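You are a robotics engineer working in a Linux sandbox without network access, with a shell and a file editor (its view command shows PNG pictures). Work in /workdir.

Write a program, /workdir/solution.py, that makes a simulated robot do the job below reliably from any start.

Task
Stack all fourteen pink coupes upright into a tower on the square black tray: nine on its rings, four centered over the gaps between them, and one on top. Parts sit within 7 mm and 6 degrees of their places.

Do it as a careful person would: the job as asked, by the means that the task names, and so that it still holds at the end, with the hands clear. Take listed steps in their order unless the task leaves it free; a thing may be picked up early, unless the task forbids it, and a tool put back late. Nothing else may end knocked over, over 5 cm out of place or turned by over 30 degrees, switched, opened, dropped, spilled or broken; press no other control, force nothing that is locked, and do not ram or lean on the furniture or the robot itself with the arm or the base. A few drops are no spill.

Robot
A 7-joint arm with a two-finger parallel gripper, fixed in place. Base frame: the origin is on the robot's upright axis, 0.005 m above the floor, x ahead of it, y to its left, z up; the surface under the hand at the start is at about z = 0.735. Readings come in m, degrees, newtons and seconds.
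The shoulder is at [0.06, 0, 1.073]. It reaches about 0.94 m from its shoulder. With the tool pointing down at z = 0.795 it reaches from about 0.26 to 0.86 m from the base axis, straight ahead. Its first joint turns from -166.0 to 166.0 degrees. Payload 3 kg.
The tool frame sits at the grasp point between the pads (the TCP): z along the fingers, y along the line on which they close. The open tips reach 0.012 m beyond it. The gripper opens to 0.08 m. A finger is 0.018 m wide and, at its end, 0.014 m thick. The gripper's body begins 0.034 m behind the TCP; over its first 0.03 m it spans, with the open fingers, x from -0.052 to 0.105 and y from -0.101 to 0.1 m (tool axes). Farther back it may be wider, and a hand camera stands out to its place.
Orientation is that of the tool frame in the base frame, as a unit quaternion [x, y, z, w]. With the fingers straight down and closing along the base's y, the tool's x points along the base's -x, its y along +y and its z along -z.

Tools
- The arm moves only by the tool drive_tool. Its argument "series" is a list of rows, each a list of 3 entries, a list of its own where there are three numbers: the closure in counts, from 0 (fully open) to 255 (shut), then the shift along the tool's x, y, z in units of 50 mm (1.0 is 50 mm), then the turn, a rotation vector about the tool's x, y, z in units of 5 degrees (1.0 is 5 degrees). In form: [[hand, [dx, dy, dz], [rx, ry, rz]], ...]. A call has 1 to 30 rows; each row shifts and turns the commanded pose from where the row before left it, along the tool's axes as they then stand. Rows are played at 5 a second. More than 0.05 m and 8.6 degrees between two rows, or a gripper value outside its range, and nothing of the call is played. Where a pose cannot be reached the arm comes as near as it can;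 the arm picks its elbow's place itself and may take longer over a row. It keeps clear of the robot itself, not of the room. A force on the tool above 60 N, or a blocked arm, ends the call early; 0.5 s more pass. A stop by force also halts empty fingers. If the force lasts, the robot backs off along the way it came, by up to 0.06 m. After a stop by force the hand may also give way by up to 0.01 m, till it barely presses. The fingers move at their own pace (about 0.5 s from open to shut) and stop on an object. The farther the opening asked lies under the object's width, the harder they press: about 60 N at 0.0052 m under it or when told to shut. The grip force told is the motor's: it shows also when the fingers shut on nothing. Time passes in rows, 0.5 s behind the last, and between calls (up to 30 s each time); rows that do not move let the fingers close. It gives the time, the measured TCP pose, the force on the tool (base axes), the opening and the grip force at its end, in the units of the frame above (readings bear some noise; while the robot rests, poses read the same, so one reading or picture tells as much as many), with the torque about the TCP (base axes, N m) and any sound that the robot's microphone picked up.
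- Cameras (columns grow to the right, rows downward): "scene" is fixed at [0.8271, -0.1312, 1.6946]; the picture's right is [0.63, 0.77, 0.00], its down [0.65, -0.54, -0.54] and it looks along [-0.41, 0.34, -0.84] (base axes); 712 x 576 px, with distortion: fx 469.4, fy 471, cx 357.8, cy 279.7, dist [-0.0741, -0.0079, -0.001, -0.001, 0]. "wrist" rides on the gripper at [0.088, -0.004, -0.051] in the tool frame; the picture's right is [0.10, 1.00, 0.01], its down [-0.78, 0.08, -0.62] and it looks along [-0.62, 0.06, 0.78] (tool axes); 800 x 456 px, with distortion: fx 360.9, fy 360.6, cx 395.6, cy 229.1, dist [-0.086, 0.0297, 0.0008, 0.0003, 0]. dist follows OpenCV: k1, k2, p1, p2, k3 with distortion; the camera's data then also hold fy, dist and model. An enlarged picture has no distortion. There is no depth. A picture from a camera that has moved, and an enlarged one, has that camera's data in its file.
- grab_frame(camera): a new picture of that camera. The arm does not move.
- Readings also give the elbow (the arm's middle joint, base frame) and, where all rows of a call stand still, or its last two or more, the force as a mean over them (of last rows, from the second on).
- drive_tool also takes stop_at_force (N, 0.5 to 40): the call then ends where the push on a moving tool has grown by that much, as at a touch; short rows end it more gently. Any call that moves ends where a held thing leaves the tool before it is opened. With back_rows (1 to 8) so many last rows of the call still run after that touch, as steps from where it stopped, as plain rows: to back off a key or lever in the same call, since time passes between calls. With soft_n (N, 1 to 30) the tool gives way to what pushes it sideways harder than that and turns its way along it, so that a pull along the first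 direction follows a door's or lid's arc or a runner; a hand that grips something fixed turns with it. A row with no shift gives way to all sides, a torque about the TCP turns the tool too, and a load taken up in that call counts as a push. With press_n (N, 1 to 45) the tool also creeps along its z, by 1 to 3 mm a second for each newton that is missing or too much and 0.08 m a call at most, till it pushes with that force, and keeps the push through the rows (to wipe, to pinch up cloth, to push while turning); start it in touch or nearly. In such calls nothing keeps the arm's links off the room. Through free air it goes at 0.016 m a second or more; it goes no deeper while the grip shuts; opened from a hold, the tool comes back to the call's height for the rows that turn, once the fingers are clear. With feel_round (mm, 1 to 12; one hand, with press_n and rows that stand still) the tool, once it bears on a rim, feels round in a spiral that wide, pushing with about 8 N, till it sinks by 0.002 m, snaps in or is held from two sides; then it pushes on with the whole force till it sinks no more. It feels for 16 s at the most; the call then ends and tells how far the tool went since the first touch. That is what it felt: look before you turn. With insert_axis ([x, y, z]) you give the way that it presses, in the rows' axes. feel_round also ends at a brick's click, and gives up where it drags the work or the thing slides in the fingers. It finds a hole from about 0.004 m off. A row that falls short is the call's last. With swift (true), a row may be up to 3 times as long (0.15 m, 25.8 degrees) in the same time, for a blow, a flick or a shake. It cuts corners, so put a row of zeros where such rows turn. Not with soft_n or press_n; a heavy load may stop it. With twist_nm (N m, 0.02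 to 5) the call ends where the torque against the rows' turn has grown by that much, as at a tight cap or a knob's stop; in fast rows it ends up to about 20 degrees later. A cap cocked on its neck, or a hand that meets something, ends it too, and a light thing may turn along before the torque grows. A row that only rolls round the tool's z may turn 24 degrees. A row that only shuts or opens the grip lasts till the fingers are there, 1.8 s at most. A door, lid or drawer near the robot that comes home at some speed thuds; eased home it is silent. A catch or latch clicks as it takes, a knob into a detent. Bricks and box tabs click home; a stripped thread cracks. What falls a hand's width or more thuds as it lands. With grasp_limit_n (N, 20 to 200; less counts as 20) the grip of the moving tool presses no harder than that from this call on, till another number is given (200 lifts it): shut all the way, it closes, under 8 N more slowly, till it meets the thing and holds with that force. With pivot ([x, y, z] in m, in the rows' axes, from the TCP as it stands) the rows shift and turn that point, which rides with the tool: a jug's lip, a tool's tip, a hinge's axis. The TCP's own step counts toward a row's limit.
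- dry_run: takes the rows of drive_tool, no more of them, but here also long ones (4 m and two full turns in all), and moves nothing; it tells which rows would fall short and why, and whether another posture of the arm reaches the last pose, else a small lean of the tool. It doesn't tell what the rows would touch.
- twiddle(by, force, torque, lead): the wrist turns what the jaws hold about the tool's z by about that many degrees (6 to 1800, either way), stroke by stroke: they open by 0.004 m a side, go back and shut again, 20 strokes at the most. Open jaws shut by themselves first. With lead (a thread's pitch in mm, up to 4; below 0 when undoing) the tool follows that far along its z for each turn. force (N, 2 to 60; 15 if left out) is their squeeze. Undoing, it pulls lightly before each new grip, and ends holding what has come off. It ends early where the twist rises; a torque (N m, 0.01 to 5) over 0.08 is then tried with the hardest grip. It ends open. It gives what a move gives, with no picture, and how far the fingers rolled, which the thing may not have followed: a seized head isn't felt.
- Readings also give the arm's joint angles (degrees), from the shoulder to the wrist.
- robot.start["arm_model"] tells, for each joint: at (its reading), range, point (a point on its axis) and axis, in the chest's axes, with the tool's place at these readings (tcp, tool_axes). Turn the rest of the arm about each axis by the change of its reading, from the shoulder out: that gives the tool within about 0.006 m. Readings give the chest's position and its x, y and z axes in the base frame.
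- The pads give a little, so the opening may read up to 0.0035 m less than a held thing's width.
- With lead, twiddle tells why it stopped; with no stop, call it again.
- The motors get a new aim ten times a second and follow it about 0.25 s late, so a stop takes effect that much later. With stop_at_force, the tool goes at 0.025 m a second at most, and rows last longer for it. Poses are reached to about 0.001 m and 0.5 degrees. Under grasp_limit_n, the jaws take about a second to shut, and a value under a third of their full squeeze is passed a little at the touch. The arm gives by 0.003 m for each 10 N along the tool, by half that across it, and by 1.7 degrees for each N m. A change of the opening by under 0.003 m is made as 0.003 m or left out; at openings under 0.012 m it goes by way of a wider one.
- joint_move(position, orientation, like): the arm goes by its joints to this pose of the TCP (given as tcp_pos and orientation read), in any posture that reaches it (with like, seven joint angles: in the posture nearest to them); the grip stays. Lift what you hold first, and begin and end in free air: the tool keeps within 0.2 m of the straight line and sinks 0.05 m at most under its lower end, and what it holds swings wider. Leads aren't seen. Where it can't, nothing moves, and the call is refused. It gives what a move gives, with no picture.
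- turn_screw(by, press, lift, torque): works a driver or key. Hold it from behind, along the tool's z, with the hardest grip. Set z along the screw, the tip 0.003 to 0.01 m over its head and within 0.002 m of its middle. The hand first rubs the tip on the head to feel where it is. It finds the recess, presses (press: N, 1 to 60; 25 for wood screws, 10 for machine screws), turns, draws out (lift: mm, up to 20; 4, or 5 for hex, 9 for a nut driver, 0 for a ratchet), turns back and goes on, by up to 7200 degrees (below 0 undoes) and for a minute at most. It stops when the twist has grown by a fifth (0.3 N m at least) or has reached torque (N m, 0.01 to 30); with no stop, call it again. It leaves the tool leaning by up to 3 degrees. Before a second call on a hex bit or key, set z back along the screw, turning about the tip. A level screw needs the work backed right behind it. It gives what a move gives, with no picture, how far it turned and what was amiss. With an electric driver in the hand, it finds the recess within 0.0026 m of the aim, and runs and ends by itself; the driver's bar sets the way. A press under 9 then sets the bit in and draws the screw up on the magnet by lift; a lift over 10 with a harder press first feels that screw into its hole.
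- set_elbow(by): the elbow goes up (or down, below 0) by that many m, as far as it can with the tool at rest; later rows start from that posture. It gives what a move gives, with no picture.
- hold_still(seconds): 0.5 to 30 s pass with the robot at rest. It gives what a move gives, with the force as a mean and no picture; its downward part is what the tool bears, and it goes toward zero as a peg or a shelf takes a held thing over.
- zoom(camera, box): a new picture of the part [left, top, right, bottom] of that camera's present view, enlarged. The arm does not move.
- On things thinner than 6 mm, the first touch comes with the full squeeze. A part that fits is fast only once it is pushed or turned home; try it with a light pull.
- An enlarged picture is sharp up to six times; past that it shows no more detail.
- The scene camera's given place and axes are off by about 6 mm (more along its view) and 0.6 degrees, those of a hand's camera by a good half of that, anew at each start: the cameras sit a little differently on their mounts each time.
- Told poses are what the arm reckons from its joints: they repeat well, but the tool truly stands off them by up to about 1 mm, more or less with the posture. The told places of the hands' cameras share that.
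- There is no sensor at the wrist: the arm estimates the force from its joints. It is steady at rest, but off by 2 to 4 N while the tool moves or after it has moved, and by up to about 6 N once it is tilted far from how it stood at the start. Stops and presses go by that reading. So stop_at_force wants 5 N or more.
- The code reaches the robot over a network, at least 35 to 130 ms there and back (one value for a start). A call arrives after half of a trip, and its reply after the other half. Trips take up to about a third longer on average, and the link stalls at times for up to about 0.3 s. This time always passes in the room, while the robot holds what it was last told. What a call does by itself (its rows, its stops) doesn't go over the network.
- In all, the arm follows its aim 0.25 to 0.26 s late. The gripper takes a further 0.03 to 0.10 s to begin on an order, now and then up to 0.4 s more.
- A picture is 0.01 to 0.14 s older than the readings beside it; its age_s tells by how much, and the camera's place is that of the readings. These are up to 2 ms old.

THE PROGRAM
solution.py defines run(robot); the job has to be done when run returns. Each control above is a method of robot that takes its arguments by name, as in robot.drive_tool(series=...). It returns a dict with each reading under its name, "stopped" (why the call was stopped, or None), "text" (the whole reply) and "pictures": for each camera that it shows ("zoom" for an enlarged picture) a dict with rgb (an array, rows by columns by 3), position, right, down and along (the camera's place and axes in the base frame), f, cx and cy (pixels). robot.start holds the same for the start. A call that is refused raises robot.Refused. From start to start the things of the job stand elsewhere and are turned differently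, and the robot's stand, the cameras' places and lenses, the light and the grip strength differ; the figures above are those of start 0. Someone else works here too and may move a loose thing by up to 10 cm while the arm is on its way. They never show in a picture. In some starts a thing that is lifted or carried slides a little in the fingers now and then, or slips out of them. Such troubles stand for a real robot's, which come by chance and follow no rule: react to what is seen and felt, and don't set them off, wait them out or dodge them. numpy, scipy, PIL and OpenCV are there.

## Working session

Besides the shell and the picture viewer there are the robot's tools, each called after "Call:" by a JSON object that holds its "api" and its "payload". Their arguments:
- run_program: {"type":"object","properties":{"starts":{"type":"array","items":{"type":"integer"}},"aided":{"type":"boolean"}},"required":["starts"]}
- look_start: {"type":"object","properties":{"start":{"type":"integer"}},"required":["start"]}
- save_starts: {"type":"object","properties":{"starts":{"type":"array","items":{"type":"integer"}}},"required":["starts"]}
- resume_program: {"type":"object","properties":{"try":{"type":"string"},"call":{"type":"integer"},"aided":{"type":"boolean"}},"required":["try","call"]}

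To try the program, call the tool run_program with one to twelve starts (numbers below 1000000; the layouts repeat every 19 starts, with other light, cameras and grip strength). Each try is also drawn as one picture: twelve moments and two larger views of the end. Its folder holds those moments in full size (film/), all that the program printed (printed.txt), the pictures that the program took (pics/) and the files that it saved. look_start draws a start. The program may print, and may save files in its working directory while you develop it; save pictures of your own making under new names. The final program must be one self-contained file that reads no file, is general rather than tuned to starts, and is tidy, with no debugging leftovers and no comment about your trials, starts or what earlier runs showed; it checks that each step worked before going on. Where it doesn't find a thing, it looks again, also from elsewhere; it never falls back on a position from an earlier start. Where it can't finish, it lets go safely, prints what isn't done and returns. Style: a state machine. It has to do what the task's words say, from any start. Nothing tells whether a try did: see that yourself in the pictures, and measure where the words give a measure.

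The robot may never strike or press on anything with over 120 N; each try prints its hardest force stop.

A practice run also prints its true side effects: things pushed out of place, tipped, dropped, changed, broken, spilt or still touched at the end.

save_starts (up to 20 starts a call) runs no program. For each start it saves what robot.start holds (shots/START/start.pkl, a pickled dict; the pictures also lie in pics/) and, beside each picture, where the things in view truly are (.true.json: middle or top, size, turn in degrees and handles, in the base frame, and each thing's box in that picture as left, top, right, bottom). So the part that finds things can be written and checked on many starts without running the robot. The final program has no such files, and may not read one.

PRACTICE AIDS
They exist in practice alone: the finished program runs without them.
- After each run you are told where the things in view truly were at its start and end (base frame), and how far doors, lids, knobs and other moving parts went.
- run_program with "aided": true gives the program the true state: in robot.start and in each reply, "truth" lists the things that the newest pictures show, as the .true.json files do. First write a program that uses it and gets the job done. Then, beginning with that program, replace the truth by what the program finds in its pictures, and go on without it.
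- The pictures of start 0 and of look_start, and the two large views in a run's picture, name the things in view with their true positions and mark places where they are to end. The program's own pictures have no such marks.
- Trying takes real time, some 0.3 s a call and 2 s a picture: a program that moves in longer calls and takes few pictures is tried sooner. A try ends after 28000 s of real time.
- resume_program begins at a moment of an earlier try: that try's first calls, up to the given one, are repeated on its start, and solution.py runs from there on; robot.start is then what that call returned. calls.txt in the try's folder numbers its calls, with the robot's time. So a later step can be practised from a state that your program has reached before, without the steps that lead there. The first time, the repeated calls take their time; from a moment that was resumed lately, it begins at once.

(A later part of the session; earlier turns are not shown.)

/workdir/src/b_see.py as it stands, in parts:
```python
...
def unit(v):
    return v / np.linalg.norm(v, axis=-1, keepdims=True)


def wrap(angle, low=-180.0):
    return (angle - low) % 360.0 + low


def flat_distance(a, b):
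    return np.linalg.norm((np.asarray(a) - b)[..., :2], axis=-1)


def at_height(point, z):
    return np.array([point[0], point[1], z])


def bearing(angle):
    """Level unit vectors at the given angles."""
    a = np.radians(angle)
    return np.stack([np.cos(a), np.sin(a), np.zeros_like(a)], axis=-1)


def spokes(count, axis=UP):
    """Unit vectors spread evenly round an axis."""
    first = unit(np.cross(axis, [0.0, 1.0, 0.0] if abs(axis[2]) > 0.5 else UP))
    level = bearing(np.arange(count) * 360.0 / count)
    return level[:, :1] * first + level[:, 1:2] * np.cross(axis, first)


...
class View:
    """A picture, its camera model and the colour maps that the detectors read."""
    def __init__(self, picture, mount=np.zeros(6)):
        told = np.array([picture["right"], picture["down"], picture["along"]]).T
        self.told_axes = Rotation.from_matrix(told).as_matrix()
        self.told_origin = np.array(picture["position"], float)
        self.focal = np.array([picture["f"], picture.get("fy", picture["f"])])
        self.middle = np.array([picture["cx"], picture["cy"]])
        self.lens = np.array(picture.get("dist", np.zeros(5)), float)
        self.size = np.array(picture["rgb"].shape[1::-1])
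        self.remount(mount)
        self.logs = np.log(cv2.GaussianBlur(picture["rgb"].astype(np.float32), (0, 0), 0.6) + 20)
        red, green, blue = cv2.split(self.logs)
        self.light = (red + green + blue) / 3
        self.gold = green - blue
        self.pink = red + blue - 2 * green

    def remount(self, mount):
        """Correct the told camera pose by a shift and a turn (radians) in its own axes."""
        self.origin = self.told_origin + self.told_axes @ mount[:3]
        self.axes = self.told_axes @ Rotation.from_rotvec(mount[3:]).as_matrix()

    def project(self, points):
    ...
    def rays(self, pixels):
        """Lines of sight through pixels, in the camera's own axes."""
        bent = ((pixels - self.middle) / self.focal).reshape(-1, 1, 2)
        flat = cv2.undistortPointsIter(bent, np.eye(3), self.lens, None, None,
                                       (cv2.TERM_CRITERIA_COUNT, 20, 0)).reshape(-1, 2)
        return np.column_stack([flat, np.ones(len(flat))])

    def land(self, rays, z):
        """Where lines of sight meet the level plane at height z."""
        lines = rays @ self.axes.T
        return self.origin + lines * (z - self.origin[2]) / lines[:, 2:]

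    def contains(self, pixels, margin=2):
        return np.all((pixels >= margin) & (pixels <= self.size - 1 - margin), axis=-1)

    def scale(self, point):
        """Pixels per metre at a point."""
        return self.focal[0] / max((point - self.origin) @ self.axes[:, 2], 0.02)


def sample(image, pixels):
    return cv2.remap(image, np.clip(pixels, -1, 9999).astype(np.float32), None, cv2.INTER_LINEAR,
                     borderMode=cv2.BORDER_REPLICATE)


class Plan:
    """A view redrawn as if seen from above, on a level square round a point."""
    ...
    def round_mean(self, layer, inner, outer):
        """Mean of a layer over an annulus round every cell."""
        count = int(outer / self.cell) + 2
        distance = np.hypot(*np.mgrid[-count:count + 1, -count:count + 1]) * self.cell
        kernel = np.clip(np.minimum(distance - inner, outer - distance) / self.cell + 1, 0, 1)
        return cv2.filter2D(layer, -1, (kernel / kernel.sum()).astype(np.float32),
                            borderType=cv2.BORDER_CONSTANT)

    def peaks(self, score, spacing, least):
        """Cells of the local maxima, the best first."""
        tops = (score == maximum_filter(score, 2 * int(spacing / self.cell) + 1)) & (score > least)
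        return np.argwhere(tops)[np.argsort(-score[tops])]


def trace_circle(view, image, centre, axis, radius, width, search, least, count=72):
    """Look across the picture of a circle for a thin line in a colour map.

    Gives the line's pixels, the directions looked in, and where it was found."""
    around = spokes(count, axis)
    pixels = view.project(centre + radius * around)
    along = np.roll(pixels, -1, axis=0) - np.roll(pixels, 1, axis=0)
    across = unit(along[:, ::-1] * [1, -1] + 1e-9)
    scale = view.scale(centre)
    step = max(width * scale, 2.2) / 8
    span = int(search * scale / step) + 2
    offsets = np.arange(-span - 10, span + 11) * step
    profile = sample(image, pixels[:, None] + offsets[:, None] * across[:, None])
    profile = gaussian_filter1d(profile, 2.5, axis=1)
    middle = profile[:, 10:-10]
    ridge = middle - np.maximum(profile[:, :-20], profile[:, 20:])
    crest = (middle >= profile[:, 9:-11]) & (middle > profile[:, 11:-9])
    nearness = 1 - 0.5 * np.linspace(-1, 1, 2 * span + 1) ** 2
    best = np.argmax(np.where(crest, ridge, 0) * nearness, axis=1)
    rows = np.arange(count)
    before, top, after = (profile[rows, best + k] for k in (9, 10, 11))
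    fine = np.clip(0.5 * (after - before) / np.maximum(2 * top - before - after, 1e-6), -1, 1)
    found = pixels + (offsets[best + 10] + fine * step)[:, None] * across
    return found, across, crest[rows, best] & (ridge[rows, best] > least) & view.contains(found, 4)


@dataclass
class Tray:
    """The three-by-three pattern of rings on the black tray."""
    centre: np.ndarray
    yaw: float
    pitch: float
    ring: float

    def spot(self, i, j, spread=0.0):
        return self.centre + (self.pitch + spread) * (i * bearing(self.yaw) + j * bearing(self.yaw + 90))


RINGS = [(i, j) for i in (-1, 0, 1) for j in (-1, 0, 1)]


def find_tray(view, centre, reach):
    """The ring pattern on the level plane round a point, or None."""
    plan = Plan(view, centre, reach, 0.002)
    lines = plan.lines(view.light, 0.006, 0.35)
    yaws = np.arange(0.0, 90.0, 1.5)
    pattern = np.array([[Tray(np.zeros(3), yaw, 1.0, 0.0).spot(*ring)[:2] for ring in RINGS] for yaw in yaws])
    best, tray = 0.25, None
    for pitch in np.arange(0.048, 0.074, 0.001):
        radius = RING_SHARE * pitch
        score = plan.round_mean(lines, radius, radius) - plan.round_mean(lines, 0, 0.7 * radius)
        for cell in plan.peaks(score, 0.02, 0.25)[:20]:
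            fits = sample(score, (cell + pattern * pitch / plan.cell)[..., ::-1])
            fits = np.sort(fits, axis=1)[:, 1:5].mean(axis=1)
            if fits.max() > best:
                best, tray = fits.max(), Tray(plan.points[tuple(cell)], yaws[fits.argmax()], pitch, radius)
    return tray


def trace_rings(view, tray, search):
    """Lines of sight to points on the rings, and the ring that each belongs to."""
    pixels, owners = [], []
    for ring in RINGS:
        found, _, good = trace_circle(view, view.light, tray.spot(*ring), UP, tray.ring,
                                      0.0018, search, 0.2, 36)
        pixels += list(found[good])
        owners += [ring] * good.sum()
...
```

View /workdir/dev/m.png

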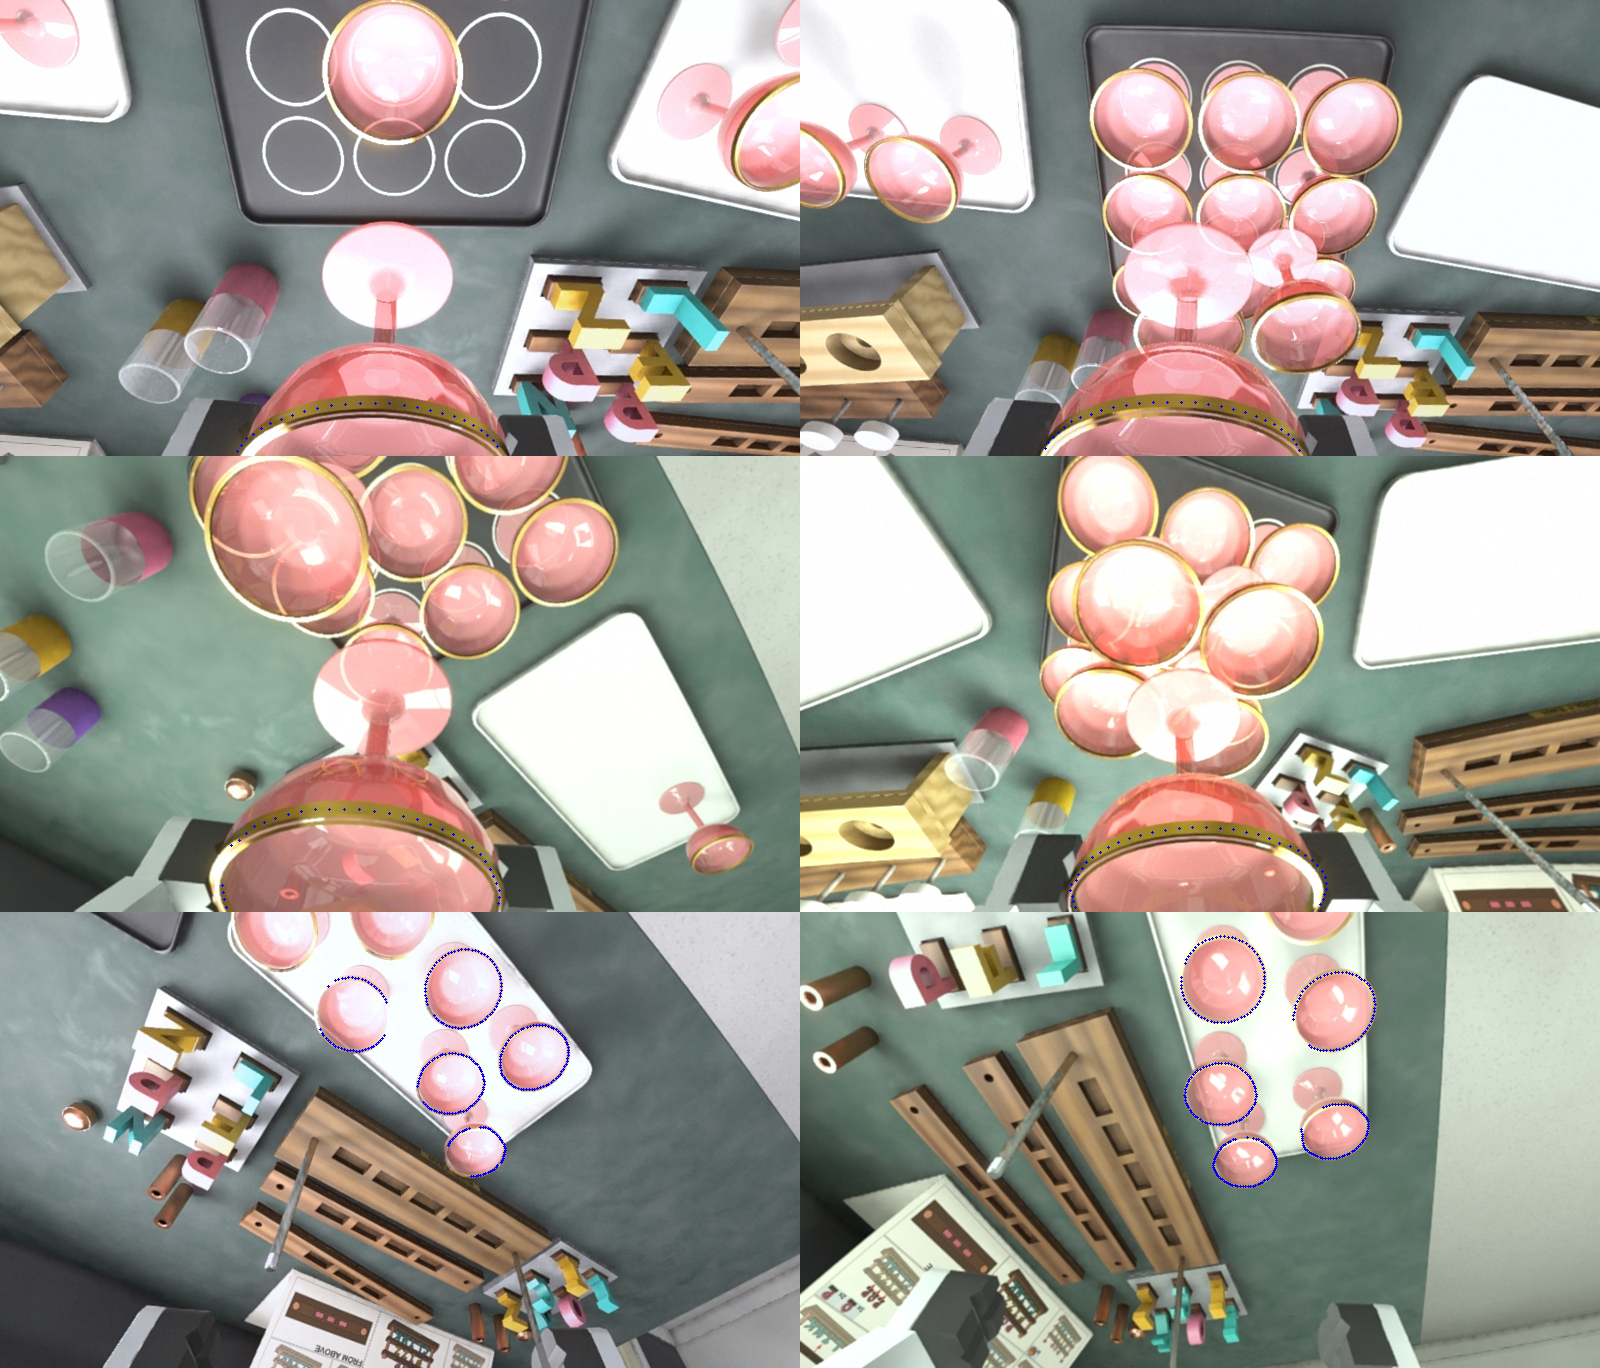

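```bash
cd /workdir; cat > src/a_head.py <<'E'
"""Stack fourteen coupes into a 9-4-1 tower on the ringed tray.

Lengths are in metres and angles in degrees, in the robot's base frame.
A coupe's centre is the middle of its mouth; its axis runs from foot to mouth.
"""
from dataclasses import dataclass
from enum import Enum, auto

import cv2
import numpy as np
from scipy.ndimage import gaussian_filter1d, maximum_filter
from scipy.optimize import least_squares
from scipy.spatial.transform import Rotation

UP = np.array([0.0, 0.0, 1.0])
RINGS = [(i, j) for i in (-1, 0, 1) for j in (-1, 0, 1)]

# Places as (i, j, tier), in an order that always leaves room for the fingers.
PLACES = [(0, 0, 0), (1, 0, 0), (0, 1, 0), (0, -1, 0), (-1, 0, 0),
          (1, 1, 0), (1, -1, 0), (-1, 1, 0), (-1, -1, 0),
          (0.5, 0.5, 1), (0.5, -0.5, 1), (-0.5, 0.5, 1), (-0.5, -0.5, 1),
          (0, 0, 2)]

# Proportions of the set; its size is measured from the pitch of the rings.
RING_PER_PITCH = 0.431
WIDTH_PER_PITCH = 0.949
HEIGHT_PER_WIDTH = 1.296
RIM_CIRCLE = (0.4855, 0.021)    # radius and depth under the mouth, in widths
FOOT_CIRCLE = (0.412, 1.283)

SURFACE_GUESS = 0.74            # seeds the first look only; the height is then measured
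FINGER_REACH = 0.012            # from the TCP to the fingertips
GRIP_DEPTH = 0.005              # the rim lies this far up the pads, clear of their grooves
GRIP_FORCE = 20
TOUCH_FORCE = 5
LIP_HEIGHT = 0.008              # of the trays' edges over their floors
CLUTTER_HEIGHT = 0.085          # allowed for ordinary things on the table
TALL_HEIGHT = 0.21              # allowed for posts
TWIST_RANGE = (-105, 195)       # of the hand, from pointing away from the shoulder
GOOD_FIT = 0.0035               # a coupe farther off than this is set down anew
TOLERANCE = 0.0065
E
python3 - <<'E'
s=open('/workdir/src/b_see.py').read()
s=s[:s.index('@dataclass\nclass Tray:')]
s=s.replace('''def spokes(count, axis=UP):
    """Unit vectors spread evenly round an axis."""
    first = unit(np.cross(axis, [0.0, 1.0, 0.0] if abs(axis[2]) > 0.5 else UP))
    level = bearing(np.arange(count) * 360.0 / count)
    return level[:, :1] * first + level[:, 1:2] * np.cross(axis, first)
''','''def azimuth(v):
    return np.degrees(np.arctan2(v[1], v[0]))


def tilt_of(axis):
    return np.degrees(np.arccos(np.clip(axis[2], -1, 1)))


def frame_on(axis):
    """Axes whose z is the given one and whose y is level."""
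    return Rotation.from_euler("ZY", [azimuth(axis), tilt_of(axis)], degrees=True).as_matrix()


def turn_between(a, b):
    return Rotation.align_vectors([b], [a])[0].as_matrix()


def attitude(yaw, lean=0.0):
    """Tool axes with the camera looking along yaw and the fingers leaning that way from straight down."""
    return Rotation.from_euler("ZY", [yaw, 180.0 - lean], degrees=True).as_matrix()


def lattice(*ranges):
    return np.stack(np.meshgrid(*ranges, indexing="ij"), axis=-1).reshape(-1, len(ranges))


def circle(centre, radius, count, axes=np.eye(3)):
    return centre + radius * bearing(np.arange(count) * 360.0 / count) @ axes.T


def clearance(points, columns):
    """Least distance from points to upright cylinders, given as rows of x, y, top and radius."""
    if len(columns) == 0:
        return np.inf
    aside = flat_distance(points[:, None], columns[:, :3]) - columns[:, 3]
    above = points[:, None, 2] - columns[:, 2]
    outside = np.hypot(np.maximum(aside, 0), np.maximum(above, 0))
    return np.min(outside + np.minimum(np.maximum(aside, above), 0))
''')
s=s.replace('''        self.pink = red + blue - 2 * green
''','''        self.pink = red + blue - 2 * green
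        slopes = [cv2.Sobel(self.logs, -1, dx, 1 - dx, scale=0.125) for dx in (0, 1)]
        self.edge = np.sqrt(np.sqrt(np.sum(slopes[0] ** 2 + slopes[1] ** 2, axis=2)))
''')
s=s.replace('''def trace_circle(view, image, centre, axis, radius, width, search, least, count=72):
    """Look across the picture of a circle for a thin line in a colour map.

    Gives the line's pixels, the directions looked in, and where it was found."""
    around = spokes(count, axis)
    pixels = view.project(centre + radius * around)
''','''def trace(view, image, loop, width, search, least):
    """Look across the picture of a loop of points for a thin line in a colour map.

    Gives the line's pixels, the directions looked in, and where it was found."""
    pixels = view.project(loop)
''').replace("scale = view.scale(centre)\n","scale = view.scale(loop.mean(axis=0))\n").replace("np.arange(count)\n    before","np.arange(len(loop))\n    before")
s+='''@dataclass
class Tray:
    """The three-by-three pattern of rings on the black tray."""
    centre: np.ndarray
    yaw: float
    pitch: float

    def spot(self, i, j):
        return self.centre + self.pitch * (i * bearing(self.yaw) + j * bearing(self.yaw + 90))

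    def facing(self, yaw):
        """The same pattern, numbered from the side nearest to yaw."""
        return Tray(self.centre, yaw + (self.yaw - yaw + 45) % 90 - 45, self.pitch)


def find_tray(view, centre, reach, pitches=np.arange(0.048, 0.074, 0.001)):
    """The ring pattern on the level plane round a point, or None."""
    plan = Plan(view, centre, reach, 0.002)
    lines = plan.lines(view.light, 0.006, 0.35)
    yaws = np.arange(0.0, 90.0, 1.5)
    pattern = np.array([[Tray(np.zeros(3), yaw, 1.0).spot(*ring)[:2] for ring in RINGS] for yaw in yaws])
    best, tray = 0.25, None
    for pitch in pitches:
        radius = RING_PER_PITCH * pitch
        score = plan.round_mean(lines, radius, radius) - plan.round_mean(lines, 0, 0.7 * radius)
        for cell in plan.peaks(score, 0.02, 0.1)[:12]:
            middles = cell + pattern * pitch / plan.cell
            rings = middles[:, :, None] + pattern[:, None] * pitch / plan.cell
            fits = sample(score, rings.reshape(-1, 9, 2)[..., ::-1]).mean(axis=1)
            if fits.max() > best:
                best, k = fits.max(), fits.argmax()
                middle = plan.points[0, 0] + np.r_[middles.reshape(-1, 2)[k], 0] * plan.cell
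                tray = Tray(middle, yaws[k // 9], pitch)
    return tray


def trace_rings(view, tray, search=0.004):
    """Lines of sight to points on the rings, and the ring that each belongs to."""
    pixels, owners = [], []
    for ring in RINGS:
        loop = circle(tray.spot(*ring), RING_PER_PITCH * tray.pitch, 36)
        found, _, good = trace(view, view.light, loop, 0.0018, search, 0.2)
        pixels += list(found[good])
        owners += [ring] * good.sum()
    if not pixels:
        return np.zeros((0, 3)), np.zeros((0, 2))
    return view.rays(np.array(pixels)), np.array(owners, float)


def ring_misses(view, tray, rays, owners):
    middles = tray.spot(owners[:, :1], owners[:, 1:])
    return flat_distance(view.land(rays, tray.centre[2]), middles) - RING_PER_PITCH * tray.pitch


def ring_support(view, tray):
    """The share of the rings that a view shows where the tray has them."""
    return np.sum(np.abs(ring_misses(view, tray, *trace_rings(view, tray))) < 0.0015) / (36 * len(RINGS))


def robust_fit(misses, guess):
    rough = least_squares(misses, guess, loss="soft_l1", f_scale=0.003, x_scale="jac", gtol=None)
    return least_squares(misses, rough.x, loss="soft_l1", f_scale=0.0005, x_scale="jac", gtol=None).x


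def refine_tray(view, tray):
    """The tray shifted and turned onto the rings of one view."""
    traced = trace_rings(view, tray)

    def moved(x):
        return Tray(tray.centre + [x[0], x[1], 0], tray.yaw + x[2], tray.pitch)

    return moved(robust_fit(lambda x: np.r_[ring_misses(view, moved(x), *traced), 1e-4 * x], np.zeros(3)))


def calibrate(views, sightings, height=None):
    """The hand camera's mounting error and the tray, from several views of the rings and a felt height."""
    traces = [trace_rings(view, seen) for view, seen in zip(views, sightings)]

    def tray_of(x):
        return Tray(np.r_[x[6:8], x[10] if height is None else height], x[8], x[9])

    def misses(x):
        for view in views:
            view.remount(x[:6])
        rings = [ring_misses(view, tray_of(x), *traced) for view, traced in zip(views, traces)]
        return np.concatenate(rings + [0.2 * x[:6]])

    first = sightings[0]
    guess = np.r_[np.zeros(6), first.centre[:2], first.yaw, first.pitch, first.centre[2]]
    x = robust_fit(misses, guess if height is None else guess[:10])
    misses(x)
    return x[:6], tray_of(x)


@dataclass(eq=False)
class Coupe:
    """A coupe's pose, with how much of it a fit saw, how unsure it is and how often it went unseen."""
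    centre: np.ndarray
    axis: np.ndarray
    width: float
    share: float = 0.0
    doubt: float = 0.01
    unseen: int = 0

    @property
    def foot(self):
        return self.centre - HEIGHT_PER_WIDTH * self.width * self.axis

    @property
    def upright(self):
        return tilt_of(self.axis) < 4

    def loop(self, part, count):
        radius, depth = part
        return circle(self.centre - depth * self.width * self.axis, radius * self.width, count,
                      turn_between(UP, self.axis))

    def columns(self):
        """Upright cylinders that cover it."""
        if self.upright:
            return np.array([[*self.centre, self.width / 2]])
        loops = [self.loop(part, 16) for part in ((0.5, 0.0), (0.45, 0.22), (0.25, 0.42), FOOT_CIRCLE)]
        return np.column_stack([np.vstack(loops), np.full(64, 0.003)])


def fit_coupe(views, guess, freedom, with_foot=False, search=0.004):
    """Fit a coupe by its gold rim, and its foot's outline if asked.

    Free are x and y (freedom 2), also z (3), or also the tilt (5)."""
    parts = [(view, RIM_CIRCLE, view.gold, 0.003, 0.06) for view in views]
    if with_foot:
        parts += [(view, FOOT_CIRCLE, view.edge, 0.0012, 0.03) for view in views]
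    slack = np.repeat([max(0.0005 * part[0].scale(guess.centre), 0.8) for part in parts], 72)
    coupe = Coupe(guess.centre, guess.axis, guess.width)
    for reach in (search, search / 2, 0.0015):
        loops = [coupe.loop(part[1], 72) for part in parts]
        traces = [trace(view, image, loop, width, reach, least)
                  for (view, _, image, width, least), loop in zip(parts, loops)]
        good = np.concatenate([traced[2] for traced in traces])
        if good.sum() < 12:
            return Coupe(guess.centre, guess.axis, guess.width)
        hinges = frame_on(coupe.axis)[:, :2] / coupe.width

        def misses(x):
            turn = Rotation.from_rotvec(hinges @ x[3:]).as_matrix()
            moved = [(loop - coupe.centre) @ turn.T + coupe.centre + x[:3] for loop in loops]
            return np.concatenate([np.sum((part[0].project(loop) - found) * across, axis=1)
                                   for part, loop, (found, across, _) in zip(parts, moved, traces)]) / slack

        x = np.zeros(5)
        start = misses(x)
        slope = np.column_stack([(misses(1e-5 * e) - start) / 1e-5 for e in np.eye(5)[:freedom]])
        for softness in (4, 2, 1, 1):
            weight = good / (1 + ((start + slope @ x[:freedom]) / softness) ** 2)
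            x[:freedom] = np.linalg.lstsq(slope * weight[:, None], -start * weight, rcond=1e-3)[0]
        x = np.clip(x, -0.012, 0.012)
        good &= np.abs(misses(x)) < 1.5
        coupe = Coupe(coupe.centre + x[:3], Rotation.from_rotvec(hinges @ x[3:]).apply(coupe.axis), coupe.width)
    framed = sum(part[0].contains(part[0].project(loop), 6).sum() for part, loop in zip(parts, loops))
    coupe.share = good.sum() / max(framed, 0.6 * len(good))
    distance = min(np.linalg.norm(coupe.centre - view.origin) for view in views)
    coupe.doubt = 0.004 * distance / max(good.mean(), 0.1)
    return coupe


def find_upright(view, centre, reach, width):
    """The upright coupes whose mouths lie near the level plane through a point."""
    radius = RIM_CIRCLE[0] * width
    plan = Plan(view, centre, reach, 0.0015)
    lines = plan.lines(view.gold, 0.005, 0.25)
    score = (plan.round_mean(lines, radius - 0.0005, radius + 0.0005)
             - plan.round_mean(lines, 0.3 * radius, 0.75 * radius))
    coupes = []
    for cell in plan.peaks(score, 0.6 * radius, 0.2)[:30]:
        coupe = fit_coupe([view], Coupe(plan.points[tuple(cell)], UP, width), 2)
        if coupe.share > 0.55 and all(flat_distance(coupe.centre, c.centre) > radius for c in coupes):
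            coupes.append(coupe)
    return coupes


def find_posts(views, spots, surface):
    """Those of the spots over which every view that covers them shows an upright edge high up."""
    scores = []
    for view in views:
        sideways = np.cross(UP, unit(at_level(spots - view.origin)))
        total, count = np.zeros(len(spots)), np.zeros(len(spots))
        for height in np.linspace(0.05, 0.17, 13):
            points = at_level(spots) + (surface + height) * UP
            pixels = view.project(points)
            across = unit(view.project(points + 0.001 * sideways) - pixels + 1e-9)
            along = unit(view.project(points + 0.001 * UP) - pixels + 1e-9)
            steps = [np.linalg.norm(sample(view.logs, pixels + 1.5 * d) - sample(view.logs, pixels - 1.5 * d), axis=-1)
                     for d in (across, along)]
            seen = view.contains(pixels)
            total += seen * np.clip((steps[0] - 1.5 * steps[1]) / 0.12, 0, 1)
            count += seen
        scores.append(np.where(count >= 7, total / np.maximum(count, 1), np.nan))
    return np.array(scores)
'''
s=s.replace('''def bearing(angle):''','''def at_level(v):
    return v * [1.0, 1.0, 0.0]


def bearing(angle):''')
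s=s.replace('''    return cv2.remap(image, np.clip(pixels, -1, 9999).astype(np.float32), None, cv2.INTER_LINEAR,
                     borderMode=cv2.BORDER_REPLICATE)
''','''    """An image's values at an array of pixels of any shape."""
    flat = np.clip(pixels, -1, 9999).astype(np.float32).reshape(-1, 2)
    sheet = np.pad(flat, ((0, -len(flat) % 1024), (0, 0))).reshape(-1, 1024, 2)
    values = cv2.remap(image, sheet, None, cv2.INTER_LINEAR, borderMode=cv2.BORDER_REPLICATE)
    return values.reshape(-1, *image.shape[2:])[:len(flat)].reshape(pixels.shape[:-1] + image.shape[2:])
''')
open('/workdir/src/b_see.py','w').write(s)
E
cat > src/c_arm.py <<'E'


# --------------------------------------------------------------------- arm

class Arm:
    """Moves, jaws and pictures, in terms of poses in the base frame."""

    def __init__(self, robot):
        self.robot = robot
        self.closure = 0
        self.mount = np.zeros(6)
        self.note(robot.start)
        model = robot.start["arm_model"]
        joints = np.array(model["point"])
        self.shoulder = joints[1] + robot.start["chest position"]
        self.span = np.linalg.norm(joints[3] - joints[1]) + np.linalg.norm(joints[5] - joints[3])
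        hand = np.array(model["tcp"]) - joints[5]
        self.hand_length = abs(hand @ model["axis"][6])
        self.hand_offset = np.sqrt(hand @ hand - self.hand_length ** 2)
        camera = robot.start["pictures"]["wrist"]
        self.eye = (camera["position"] - self.position) @ self.axes
        self.gaze = camera["along"] @ self.axes

    def note(self, reply):
        self.reply = reply
        self.position = np.array(reply["tcp_pos"], float)
        self.axes = Rotation.from_quat(reply["orientation"]).as_matrix()
        self.opening = reply["opening"]

    def direction(self, position):
        return azimuth(position - self.shoulder)

    def twist(self, position, axes):
        return wrap(azimuth(axes[:, 1]) - 90 - self.direction(position), sum(TWIST_RANGE) / 2 - 180)

    def reaches(self, position, axes):
        flange = position - self.hand_length * axes[:, 2] - self.shoulder
        along = flange @ axes[:, 2]
        stretch = np.hypot(along, np.linalg.norm(flange - along * axes[:, 2]) - self.hand_offset)
        return stretch < self.span - 0.012 and TWIST_RANGE[0] <= self.twist(position, axes) <= TWIST_RANGE[1]

    @staticmethod
    def fingers(opening):
        """Points on the fingers, in the tool frame."""
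        tip = lattice(np.linspace(-0.009, 0.009, 5), np.linspace(0, 0.015, 5), [FINGER_REACH, -0.008])
        root = lattice(np.linspace(-0.0105, 0.0105, 3), np.linspace(0, 0.027, 4), [-0.014, -0.026])
        one = np.vstack([tip, root]) + [0, opening / 2, 0]
        return np.vstack([one, one * [1, -1, 1]])

    def body(self):
        """Points on the gripper's body, its camera and the wrist, in the tool frame."""
        x, y, z = self.eye
        return np.vstack([lattice(np.linspace(-0.032, 0.032, 5), np.linspace(-0.104, 0.104, 15), [-0.036, -0.1]),
                          lattice([-0.052], [-0.025, 0, 0.025], [-0.034, -0.1]),
                          lattice(np.linspace(0.04, x + 0.022, 6), y + np.linspace(-0.026, 0.026, 4),
                                  [z + 0.017, -0.09]),
                          circle(-0.105 * UP, 0.085, 36), circle(-0.2 * UP, 0.07, 18)])

    def rows(self, legs):
        """Rows along straight legs, each given as its end position, end axes and longest step."""
        rows, position, axes = [], self.position, self.axes
        for end, end_axes, step in legs:
            poses = ((position, axes), (end, end_axes))
            yaws = [self.twist(*pose) + self.direction(pose[0]) for pose in poses]
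            leans = [Rotation.from_matrix(attitude(yaw).T @ pose[1]).as_rotvec(degrees=True)
                     for yaw, pose in zip(yaws, poses)]
            turn = abs(yaws[1] - yaws[0]) + np.linalg.norm(leans[1] - leans[0])
            count = int(max(np.linalg.norm(end - position) / step, turn / 8)) + 1
            for share in np.arange(1, count + 1) / count:
                lean = Rotation.from_rotvec(leans[0] + share * (leans[1] - leans[0]), degrees=True)
                after = attitude(yaws[0] + share * (yaws[1] - yaws[0])) @ lean.as_matrix()
                rows.append([self.closure, ((end - position) @ axes / count / 0.05).tolist(),
                             (Rotation.from_matrix(axes.T @ after).as_rotvec(degrees=True) / 5).tolist()])
                axes = after
            position = end
        return rows

    def still(self, count):
        return [[self.closure, [0, 0, 0], [0, 0, 0]]] * count

    def move(self, *legs, **options):
        """Follow the legs and come to rest; tells whether the tool got there unstopped."""
        rows = self.rows(legs) + self.still(1)
        for first in range(0, len(rows), 30):
            self.note(self.robot.drive_tool(series=rows[first:first + 30], **options))
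            if self.reply["stopped"] or "out of reach" in self.reply["text"]:
                break
        return not self.reply["stopped"] and np.linalg.norm(self.position - legs[-1][0]) < 0.006

    def rise(self, by, step=0.025, **options):
        return self.move((self.position + by * UP, self.axes, step), **options)

    def aim_jaws(self, opening):
        """Set the opening that the following rows ask for."""
        self.closure = int(np.clip(round(255 * (1 - opening / 0.08)), 0, 255))

    def set_jaws(self, opening):
        self.aim_jaws(opening)
        self.note(self.robot.drive_tool(series=self.still(1), grasp_limit_n=GRIP_FORCE))

    def straighten(self, slack=35):
        """With the tool in free air, undo the roll that the upper arm gathers over many moves."""
        angles = self.reply["joint angles"]
        if abs(angles[2]) <= slack:
            return
        like = [self.direction(self.position), 0, 0, angles[3], 0, angles[5], -self.twist(self.position, self.axes)]
        try:
            self.note(self.robot.joint_move(position=self.reply["tcp_pos"], orientation=self.reply["orientation"],
                                            like=[float(angle) for angle in like]))
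        except self.robot.Refused:
            print("The arm cannot change its posture here and keeps it.")

    def viewpoint(self, target, height, twist=0.0, lean=0.0):
        """A tool pose at that height from which the hand camera looks at the target."""
        axes = attitude(self.direction(target) + twist, lean)
        eye, gaze = axes @ self.eye, axes @ self.gaze
        return target - gaze * (target[2] - height - eye[2]) / gaze[2] - eye, axes

    def look(self):
        return View(self.robot.grab_frame(camera="wrist")["pictures"]["wrist"], self.mount)

    def overview(self):
        return View(self.robot.grab_frame(camera="scene")["pictures"]["scene"])
E
cat > dev/exp4.py <<'E'


import pickle, builtins
LOG=open('log.txt','w')
def print(*a): builtins.print(*a,file=LOG,flush=True)
def run(robot):
    arm=Arm(robot); n=[0]
    def look(tag):
        r=robot.grab_frame(camera='wrist'); n[0]+=1
        pickle.dump(dict(cam=r['pictures']['wrist'],p=arm.position,R=arm.axes,truth=r['truth'],mount=arm.mount),open('f%03d_%s.pkl'%(n[0],tag),'wb'))
        print(tag,arm.reply['joint angles'],arm.reply['stopped'],'out of reach' in arm.reply['text'])
        return View(r['pictures']['wrist'],arm.mount)
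    T=robot.start['truth']; tt=T[0]
    tray=find_tray(View(robot.start['pictures']['scene']),at_height(arm.shoulder,SURFACE_GUESS),.95)
    out=arm.direction(tray.centre); tray=tray.facing(out)
    arm.rise(max(0,SURFACE_GUESS+.26-arm.position[2]))
    views=[];ss=[]
    for ahead,aside,h,tw in ((-.1,.1,.33,0),(-.1,-.1,.33,0),(0,0,.23,-90),(0,0,.23,90)):
        arm.move((tray.centre+ahead*bearing(out)+aside*bearing(out+90)+h*UP,attitude(out+tw),.05)); arm.straighten()
        views.append(look('cal')); ss.append(find_tray(views[-1],tray.centre,.2).facing(tray.yaw))
    arm.mount,tray=calibrate(views,ss); print('CAL',arm.mount,tray)
    diag=tray.yaw+45*(1 if tray.yaw<out else -1)
    for h,yaw in ((.12,out+75),(.12,out-75),(.06,diag)):
        arm.move((tray.centre+.12*UP,attitude(yaw),.04),(tray.centre+h*UP,attitude(yaw),.03)); views.append(look('cal'))
    arm.mount,tray=calibrate(views,[tray]*7); print('CAL',arm.mount,tray); zv=tray.centre[2]
    arm.aim_jaws(.02); arm.move((tray.centre+.024*UP,arm.axes,.02))
    arm.move((tray.centre,arm.axes,.0015),stop_at_force=5); z=arm.position[2]-FINGER_REACH; F=arm.reply['ft_force']
    arm.mount,tray=calibrate(views,[tray]*7,z); print('CAL',arm.mount,tray)
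    print('TOUCH',round((z-zv)*1000,2),round((z-tt['centre'][2]+tt['size'][0]*.0273)*1000,2),F,round(tray.pitch/tt['size'][0],4),[round(float(ring_support(v,tray)),2) for v in views])
    pickle.dump((arm.mount,tray.centre,tray.yaw,tray.pitch),open('cal.pkl','wb'))
    arm.rise(.05); arm.aim_jaws(.08); arm.rise(.2,.05); D=tray.pitch*WIDTH_PER_PITCH; H=D*HEIGHT_PER_WIDTH
    def sweep(tag):
        for a in range(-54,55,18):
            arm.move((*arm.viewpoint(at_height(arm.shoulder+.72*bearing(out+a),z+H),z+.37,0,5),.05)); arm.straighten(); look(tag)
    sweep('sur')
    print(robot.dry_run(series=arm.rows([(arm.position+.9*bearing(out),arm.axes,.05)])))
    print({k:v for k,v in robot.dry_run(series=arm.rows([(arm.position+.1*bearing(out),arm.axes,.05)])).items() if k!='truth'})
    cs=[np.array([*t['centre'][:2],t['centre'][2]+H/2]) for t in T if t['name']=='tasting coupe']
    rng=np.random.default_rng(int(D*1e6))
    for k in range(4):
        o=[]
        for i,c in enumerate(cs):
            for tw in range(-40,41,5):
                R=attitude(45+tw)
                if arm.reaches(c,R) and (arm.direction(c)>out)==k%2:
                    o.append((min(.007,clearance(arm.fingers(D+.012)@R.T+c-.005*UP,np.array([[*q,D/2] for j,q in enumerate(cs) if j!=i])))+rng.uniform(0,.001),i,tw))
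        _,i,tw=max(o); c=cs.pop(i); R=attitude(45+tw)
        arm.aim_jaws(D+.012); arm.move((c+.16*UP,R,.05)); arm.straighten(); arm.move((c+.07*UP,R,.03)); v=look('hover')
        f=fit_coupe([v],Coupe(c,UP,D),2)
        if f.share<.6 or flat_distance(f.centre,c)>.003: arm.rise(.1); continue
        arm.move((c+.02*UP,R,.02)); look('low')
        arm.move((c-.005*UP,R,.008)); arm.set_jaws(0); look('shut')
        arm.rise(rng.uniform(.02,.12)); look('held')
        arm.set_jaws(.08); arm.move((c+.18*UP,R,.04))
    arm.rise(.1); arm.note(robot.hold_still(seconds=3)); sweep('after')
    r=robot.grab_frame(camera='scene')
    pickle.dump(r['truth'],open('final.pkl','wb'))
    print('FALLEN',[(t['centre'],t['tilt']) for t in r['truth'] if t['name']=='tasting coupe' and t['tilt']>1])
E
cat src/a_head.py src/b_see.py src/c_arm.py dev/exp4.py > solution.py; python3 -c "
import os; os.chdir('/tmp'); exec(open('/workdir/solution.py').read()); print.__call__; import sys; sys.stdout.write(str(attitude(0).round(2))+str(attitude(0,20).round(2)))"
```

```text
[[-1.  0.  0.]
 [ 0.  1.  0.]
 [-0.  0. -1.]][[-0.94  0.    0.34]
 [ 0.    1.    0.  ]
 [-0.34  0.   -0.94]]
```

Call:
{"api": "run_program", "payload": {"starts": [20,26,31,32,33,35], "aided": true}}

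```text
start 20: the program ran to its end; ended at 134 s after 103 calls; force stops 0; side effects: ct coupe7 was dropped, not set down; picture: runs/008_start20/film.png
truly, at the start (base frame, m): square drip tray middle [0.455, 0.335, 0.745], turned -30.0 degrees; tasting coupe middle [0.096, 0.652, 0.783], turned 139.0 degrees; tasting coupe middle [0.102, 0.578, 0.783], turned 30.0 degrees; tasting coupe middle [0.172, 0.614, 0.783], turned -146.0 degrees; tasting coupe middle [0.175, 0.513, 0.783], turned -172.0 degrees; tasting coupe middle [0.24, 0.571, 0.783], turned -129.0 degrees; tasting coupe middle [0.242, 0.478, 0.783], turned 23.0 degrees; tasting coupe middle [0.345, 0.512, 0.783], turned -4.0 degrees; tasting coupe middle [0.645, 0.195, 0.783], turned 136.0 degrees; tasting coupe middle [0.627, 0.109, 0.783], turned -136.0 degrees; tasting coupe middle [0.707, 0.133, 0.783], turned -30.0 degrees; tasting coupe middle [0.717, 0.03, 0.783], turned 23.0 degrees; tasting coupe middle [0.787, 0.066, 0.783], turned 176.0 degrees; tasting coupe middle [0.78, -0.012, 0.783], turned 72.0 degrees; tasting coupe middle [0.848, 0.023, 0.783], turned 120.0 degrees; gold z letter middle [0.473, 0.568, 0.774], turned -83.0 degrees
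truly, at the end (base frame, m): square drip tray middle [0.455, 0.335, 0.745], turned -30.0 degrees; tasting coupe middle [0.096, 0.652, 0.783], turned 139.0 degrees; tasting coupe middle [0.102, 0.578, 0.783], turned 30.0 degrees; tasting coupe middle [0.172, 0.614, 0.783], turned -146.0 degrees; tasting coupe middle [0.175, 0.513, 0.783], turned -172.0 degrees; tasting coupe middle [0.24, 0.571, 0.783], turned -129.0 degrees; tasting coupe middle [0.242, 0.478, 0.783], turned 23.0 degrees; tasting coupe middle [0.345, 0.512, 0.783], turned -4.0 degrees; tasting coupe middle [0.651, 0.189, 0.783], turned 137.0 degrees; tasting coupe middle [0.63, 0.107, 0.783], turned -137.0 degrees; tasting coupe middle [0.715, 0.124, 0.783], turned -30.0 degrees; tasting coupe middle [0.717, 0.03, 0.783], turned 23.0 degrees; tasting coupe middle [0.787, 0.066, 0.783], turned 176.0 degrees; tasting coupe middle [0.78, -0.012, 0.783], turned 72.0 degrees; tasting coupe middle [0.848, 0.023, 0.783], turned 120.0 degrees; serving tray middle [0.203, 0.551, 0.745], turned -30.0 degrees

start 26: the program ran to its end; ended at 135 s after 105 calls; force stops 1, the hardest at 108 N; side effects: ct coupe4 was dropped, not set down; picture: runs/008_start26/film.png
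truly, at the start (base frame, m): square drip tray middle [0.413, 0.348, 0.741], turned -41.0 degrees; tasting coupe middle [0.147, 0.698, 0.778], turned 19.0 degrees; tasting coupe middle [0.097, 0.608, 0.778], turned 118.0 degrees; tasting coupe middle [0.166, 0.624, 0.778], turned 64.0 degrees; tasting coupe middle [0.153, 0.547, 0.778], turned -41.0 degrees; tasting coupe middle [0.237, 0.556, 0.778], turned -147.0 degrees; tasting coupe middle [0.198, 0.491, 0.778], turned 45.0 degrees; tasting coupe middle [0.278, 0.489, 0.778], turned 128.0 degrees; tasting coupe middle [0.558, 0.193, 0.778], turned -51.0 degrees; tasting coupe middle [0.515, 0.13, 0.778], turned 76.0 degrees; tasting coupe middle [0.608, 0.137, 0.778], turned 110.0 degrees; tasting coupe middle [0.585, 0.064, 0.778], turned -43.0 degrees; tasting coupe middle [0.669, 0.061, 0.778], turned 66.0 degrees; tasting coupe middle [0.664, -0.025, 0.778], turned -95.0 degrees; tasting coupe middle [0.735, -0.009, 0.778], turned 88.0 degrees; serving tray middle [0.625, 0.083, 0.741], turned -46.0 degrees
truly, at the end (base frame, m): square drip tray middle [0.413, 0.348, 0.741], turned -41.0 degrees; tasting coupe middle [0.132, 0.653, 0.767], turned -5.0 degrees; tasting coupe middle [0.093, 0.599, 0.778], turned 118.0 degrees; tasting coupe middle [0.166, 0.624, 0.778], turned 64.0 degrees; tasting coupe middle [0.153, 0.547, 0.778], turned -41.0 degrees; tasting coupe middle [0.239, 0.556, 0.778], turned -147.0 degrees; tasting coupe middle [0.198, 0.491, 0.778], turned 45.0 degrees; tasting coupe middle [0.278, 0.489, 0.778], turned 128.0 degrees; tasting coupe middle [0.558, 0.193, 0.778], turned -51.0 degrees; tasting coupe middle [0.523, 0.128, 0.778], turned 79.0 degrees; tasting coupe middle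 [0.608, 0.137, 0.778], turned 110.0 degrees; tasting coupe middle [0.585, 0.064, 0.778], turned -43.0 degrees; tasting coupe middle [0.669, 0.061, 0.778], turned 66.0 degrees; tasting coupe middle [0.664, -0.025, 0.778], turned -95.0 degrees; tasting coupe middle [0.735, -0.009, 0.778], turned 88.0 degrees; serving tray middle [0.179, 0.577, 0.741], turned -51.0 degrees

start 31: the program ran to its end; ended at 130 s after 102 calls; force stops 0; side effects: none; picture: runs/008_start31/film.png
truly, at the start (base frame, m): square drip tray middle [0.464, 0.45, 0.751], turned -53.0 degrees; tasting coupe middle [0.213, 0.846, 0.789], turned -119.0 degrees; tasting coupe middle [0.179, 0.763, 0.789], turned 49.0 degrees; tasting coupe middle [0.256, 0.778, 0.789], turned -97.0 degrees; tasting coupe middle [0.239, 0.698, 0.789], turned 130.0 degrees; tasting coupe middle [0.328, 0.724, 0.789], turned 104.0 degrees; tasting coupe middle [0.308, 0.64, 0.789], turned 80.0 degrees; tasting coupe middle [0.393, 0.667, 0.789], turned 91.0 degrees; tasting coupe middle [0.642, 0.314, 0.789], turned 108.0 degrees; tasting coupe middle [0.605, 0.252, 0.789], turned -103.0 degrees; tasting coupe middle [0.694, 0.235, 0.789], turned 161.0 degrees; tasting coupe middle [0.644, 0.16, 0.789], turned 22.0 degrees; tasting coupe middle [0.735, 0.155, 0.789], turned -148.0 degrees; tasting coupe middle [0.674, 0.084, 0.789], turned 79.0 degrees; tasting coupe middle [0.76, 0.081, 0.789], turned -35.0 degrees; gold z letter middle [0.545, 0.624, 0.782], turned -47.0 degrees
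truly, at the end (base frame, m): square drip tray middle [0.426, 0.41, 0.751], turned -53.0 degrees; tasting coupe middle [0.213, 0.846, 0.789], turned -119.0 degrees; tasting coupe middle [0.179, 0.763, 0.789], turned 49.0 degrees; tasting coupe middle [0.256, 0.778, 0.789], turned -97.0 degrees; tasting coupe middle [0.239, 0.698, 0.789], turned 130.0 degrees; tasting coupe middle [0.327, 0.724, 0.789], turned 104.0 degrees; tasting coupe middle [0.3, 0.647, 0.789], turned 80.0 degrees; tasting coupe middle [0.393, 0.667, 0.789], turned 91.0 degrees; tasting coupe middle [0.642, 0.314, 0.789], turned 108.0 degrees; tasting coupe middle [0.594, 0.259, 0.789], turned -102.0 degrees; tasting coupe middle [0.7, 0.16, 0.778], turned 24.0 degrees; tasting coupe middle [0.644, 0.16, 0.789], turned 22.0 degrees; tasting coupe middle [0.741, 0.141, 0.789], turned -148.0 degrees; tasting coupe middle [0.674, 0.084, 0.789], turned 79.0 degrees; tasting coupe middle [0.76, 0.081, 0.789], turned -35.0 degrees

start 32: the program ran to its end; ended at 132 s after 102 calls; force stops 0; side effects: ct coupe13 was dropped, not set down; picture: runs/008_start32/film.png
truly, at the start (base frame, m): square drip tray middle [0.414, 0.295, 0.754], turned -55.0 degrees; tasting coupe middle [0.156, 0.672, 0.793], turned 89.0 degrees; tasting coupe middle [0.101, 0.604, 0.793], turned 14.0 degrees; tasting coupe middle [0.211, 0.616, 0.793], turned 73.0 degrees; tasting coupe middle [0.168, 0.515, 0.793], turned -160.0 degrees; tasting coupe middle [0.252, 0.532, 0.793], turned -11.0 degrees; tasting coupe middle [0.227, 0.457, 0.793], turned -141.0 degrees; tasting coupe middle [0.319, 0.476, 0.793], turned -77.0 degrees; tasting coupe middle [0.577, 0.141, 0.793], turned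 -97.0 degrees; tasting coupe middle [0.55, 0.058, 0.793], turned -54.0 degrees; tasting coupe middle [0.63, 0.057, 0.793], turned 163.0 degrees; tasting coupe middle [0.605, -0.03, 0.793], turned 174.0 degrees; tasting coupe middle [0.685, 0.002, 0.793], turned 39.0 degrees; tasting coupe middle [0.675, -0.095, 0.793], turned 94.0 degrees; tasting coupe middle [0.767, -0.036, 0.793], turned 169.0 degrees; serving tray middle [0.632, 0.013, 0.754], turned -44.0 degrees
truly, at the end (base frame, m): square drip tray middle [0.414, 0.295, 0.754], turned -55.0 degrees; tasting coupe middle [0.156, 0.672, 0.793], turned 89.0 degrees; tasting coupe middle [0.117, 0.583, 0.793], turned 26.0 degrees; tasting coupe middle [0.211, 0.616, 0.793], turned 73.0 degrees; tasting coupe middle [0.167, 0.515, 0.793], turned -160.0 degrees; tasting coupe middle [0.224, 0.554, 0.793], turned -14.0 degrees; tasting coupe middle [0.227, 0.457, 0.793], turned -141.0 degrees; tasting coupe middle [0.295, 0.511, 0.781], turned 17.0 degrees; tasting coupe middle [0.577, 0.141, 0.793], turned -97.0 degrees; tasting coupe middle [0.55, 0.058, 0.793], turned -54.0 degrees; tasting coupe middle [0.63, 0.057, 0.793], turned 163.0 degrees; tasting coupe middle [0.605, -0.031, 0.793], turned 174.0 degrees; tasting coupe middle [0.685, 0.002, 0.793], turned 39.0 degrees; tasting coupe middle [0.675, -0.095, 0.793], turned 94.0 degrees; tasting coupe middle [0.752, -0.052, 0.793], turned 166.0 degrees; serving tray middle [0.189, 0.554, 0.754], turned -50.0 degrees

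start 33: the program ran to its end; ended at 145 s after 105 calls; force stops 0; side effects: ct coupe6 was dropped, not set down; picture: runs/008_start33/film.png
truly, at the start (base frame, m): square drip tray middle [0.491, 0.477, 0.754], turned -31.0 degrees; tasting coupe middle [0.102, 0.78, 0.792], turned -122.0 degrees; tasting coupe middle [0.109, 0.697, 0.792], turned 77.0 degrees; tasting coupe middle [0.166, 0.741, 0.792], turned -102.0 degrees; tasting coupe middle [0.177, 0.668, 0.792], turned -86.0 degrees; tasting coupe middle [0.269, 0.685, 0.792], turned -121.0 degrees; tasting coupe middle [0.231, 0.606, 0.792], turned 5.0 degrees; tasting coupe middle [0.334, 0.639, 0.792], turned -91.0 degrees; tasting coupe middle [0.684, 0.332, 0.792], turned 46.0 degrees; tasting coupe middle [0.628, 0.257, 0.792], turned 124.0 degrees; tasting coupe middle [0.733, 0.247, 0.792], turned -176.0 degrees; tasting coupe middle [0.682, 0.183, 0.792], turned -49.0 degrees; tasting coupe middle [0.795, 0.204, 0.792], turned 96.0 degrees; tasting coupe middle [0.752, 0.118, 0.792], turned 32.0 degrees; tasting coupe middle [0.84, 0.115, 0.792], turned -68.0 degrees; serving tray middle [0.727, 0.198, 0.753], turned -49.0 degrees
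truly, at the end (base frame, m): square drip tray middle [0.491, 0.477, 0.754], turned -31.0 degrees; tasting coupe middle [0.103, 0.78, 0.792], turned -122.0 degrees; tasting coupe middle [0.109, 0.697, 0.792], turned 77.0 degrees; tasting coupe middle [0.166, 0.741, 0.792], turned -102.0 degrees; tasting coupe middle [0.177, 0.668, 0.792], turned -86.0 degrees; tasting coupe middle [0.258, 0.685, 0.792], turned -129.0 degrees; tasting coupe middle [0.231, 0.606, 0.792], turned 5.0 degrees; tasting coupe middle [0.334, 0.641, 0.792], turned -92.0 degrees; tasting coupe middle [0.684, 0.332, 0.792], turned 46.0 degrees; tasting coupe middle [0.628, 0.257, 0.792], turned 124.0 degrees; tasting coupe middle [0.733, 0.247, 0.792], turned -176.0 degrees; tasting coupe middle [0.675, 0.192, 0.792], turned -50.0 degrees; tasting coupe middle [0.795, 0.204, 0.792], turned 96.0 degrees; tasting coupe middle [0.752, 0.118, 0.792], turned 32.0 degrees; tasting coupe middle [0.839, 0.116, 0.792], turned -68.0 degrees

start 35: the program ran to its end; ended at 130 s after 103 calls; force stops 0; side effects: none; picture: runs/008_start35/film.png
truly, at the start (base frame, m): square drip tray middle [0.362, 0.358, 0.745], turned -61.0 degrees; tasting coupe middle [0.034, 0.677, 0.781], turned -177.0 degrees; tasting coupe middle [0.021, 0.573, 0.781], turned -112.0 degrees; tasting coupe middle [0.089, 0.61, 0.781], turned 56.0 degrees; tasting coupe middle [0.072, 0.527, 0.781], turned 107.0 degrees; tasting coupe middle [0.142, 0.556, 0.781], turned 78.0 degrees; tasting coupe middle [0.142, 0.489, 0.781], turned -17.0 degrees; tasting coupe middle [0.238, 0.518, 0.781], turned 53.0 degrees; tasting coupe middle [0.5, 0.213, 0.781], turned 71.0 degrees; tasting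 coupe middle [0.516, 0.136, 0.781], turned -125.0 degrees; tasting coupe middle [0.58, 0.188, 0.781], turned 24.0 degrees; tasting coupe middle [0.576, 0.088, 0.781], turned 75.0 degrees; tasting coupe middle [0.662, 0.137, 0.781], turned -148.0 degrees; tasting coupe middle [0.672, 0.068, 0.781], turned 77.0 degrees; tasting coupe middle [0.746, 0.078, 0.781], turned 97.0 degrees; serving tray middle [0.614, 0.123, 0.746], turned -23.0 degrees
truly, at the end (base frame, m): square drip tray middle [0.362, 0.358, 0.745], turned -61.0 degrees; tasting coupe middle [0.044, 0.672, 0.781], turned -174.0 degrees; tasting coupe middle [0.021, 0.573, 0.781], turned -112.0 degrees; tasting coupe middle [0.089, 0.61, 0.781], turned 56.0 degrees; tasting coupe middle [0.072, 0.527, 0.781], turned 107.0 degrees; tasting coupe middle [0.142, 0.556, 0.781], turned 78.0 degrees; tasting coupe middle [0.142, 0.489, 0.781], turned -17.0 degrees; tasting coupe middle [0.241, 0.519, 0.781], turned 52.0 degrees; tasting coupe middle [0.5, 0.213, 0.781], turned 71.0 degrees; tasting coupe middle [0.516, 0.136, 0.781], turned -125.0 degrees; tasting coupe middle [0.58, 0.188, 0.781], turned 24.0 degrees; tasting coupe middle [0.576, 0.088, 0.781], turned 75.0 degrees; tasting coupe middle [0.662, 0.138, 0.781], turned -148.0 degrees; tasting coupe middle [0.672, 0.068, 0.781], turned 77.0 degrees; tasting coupe middle [0.745, 0.079, 0.781], turned 96.0 degrees; serving tray middle [0.098, 0.565, 0.746], turned -37.0 degrees
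```

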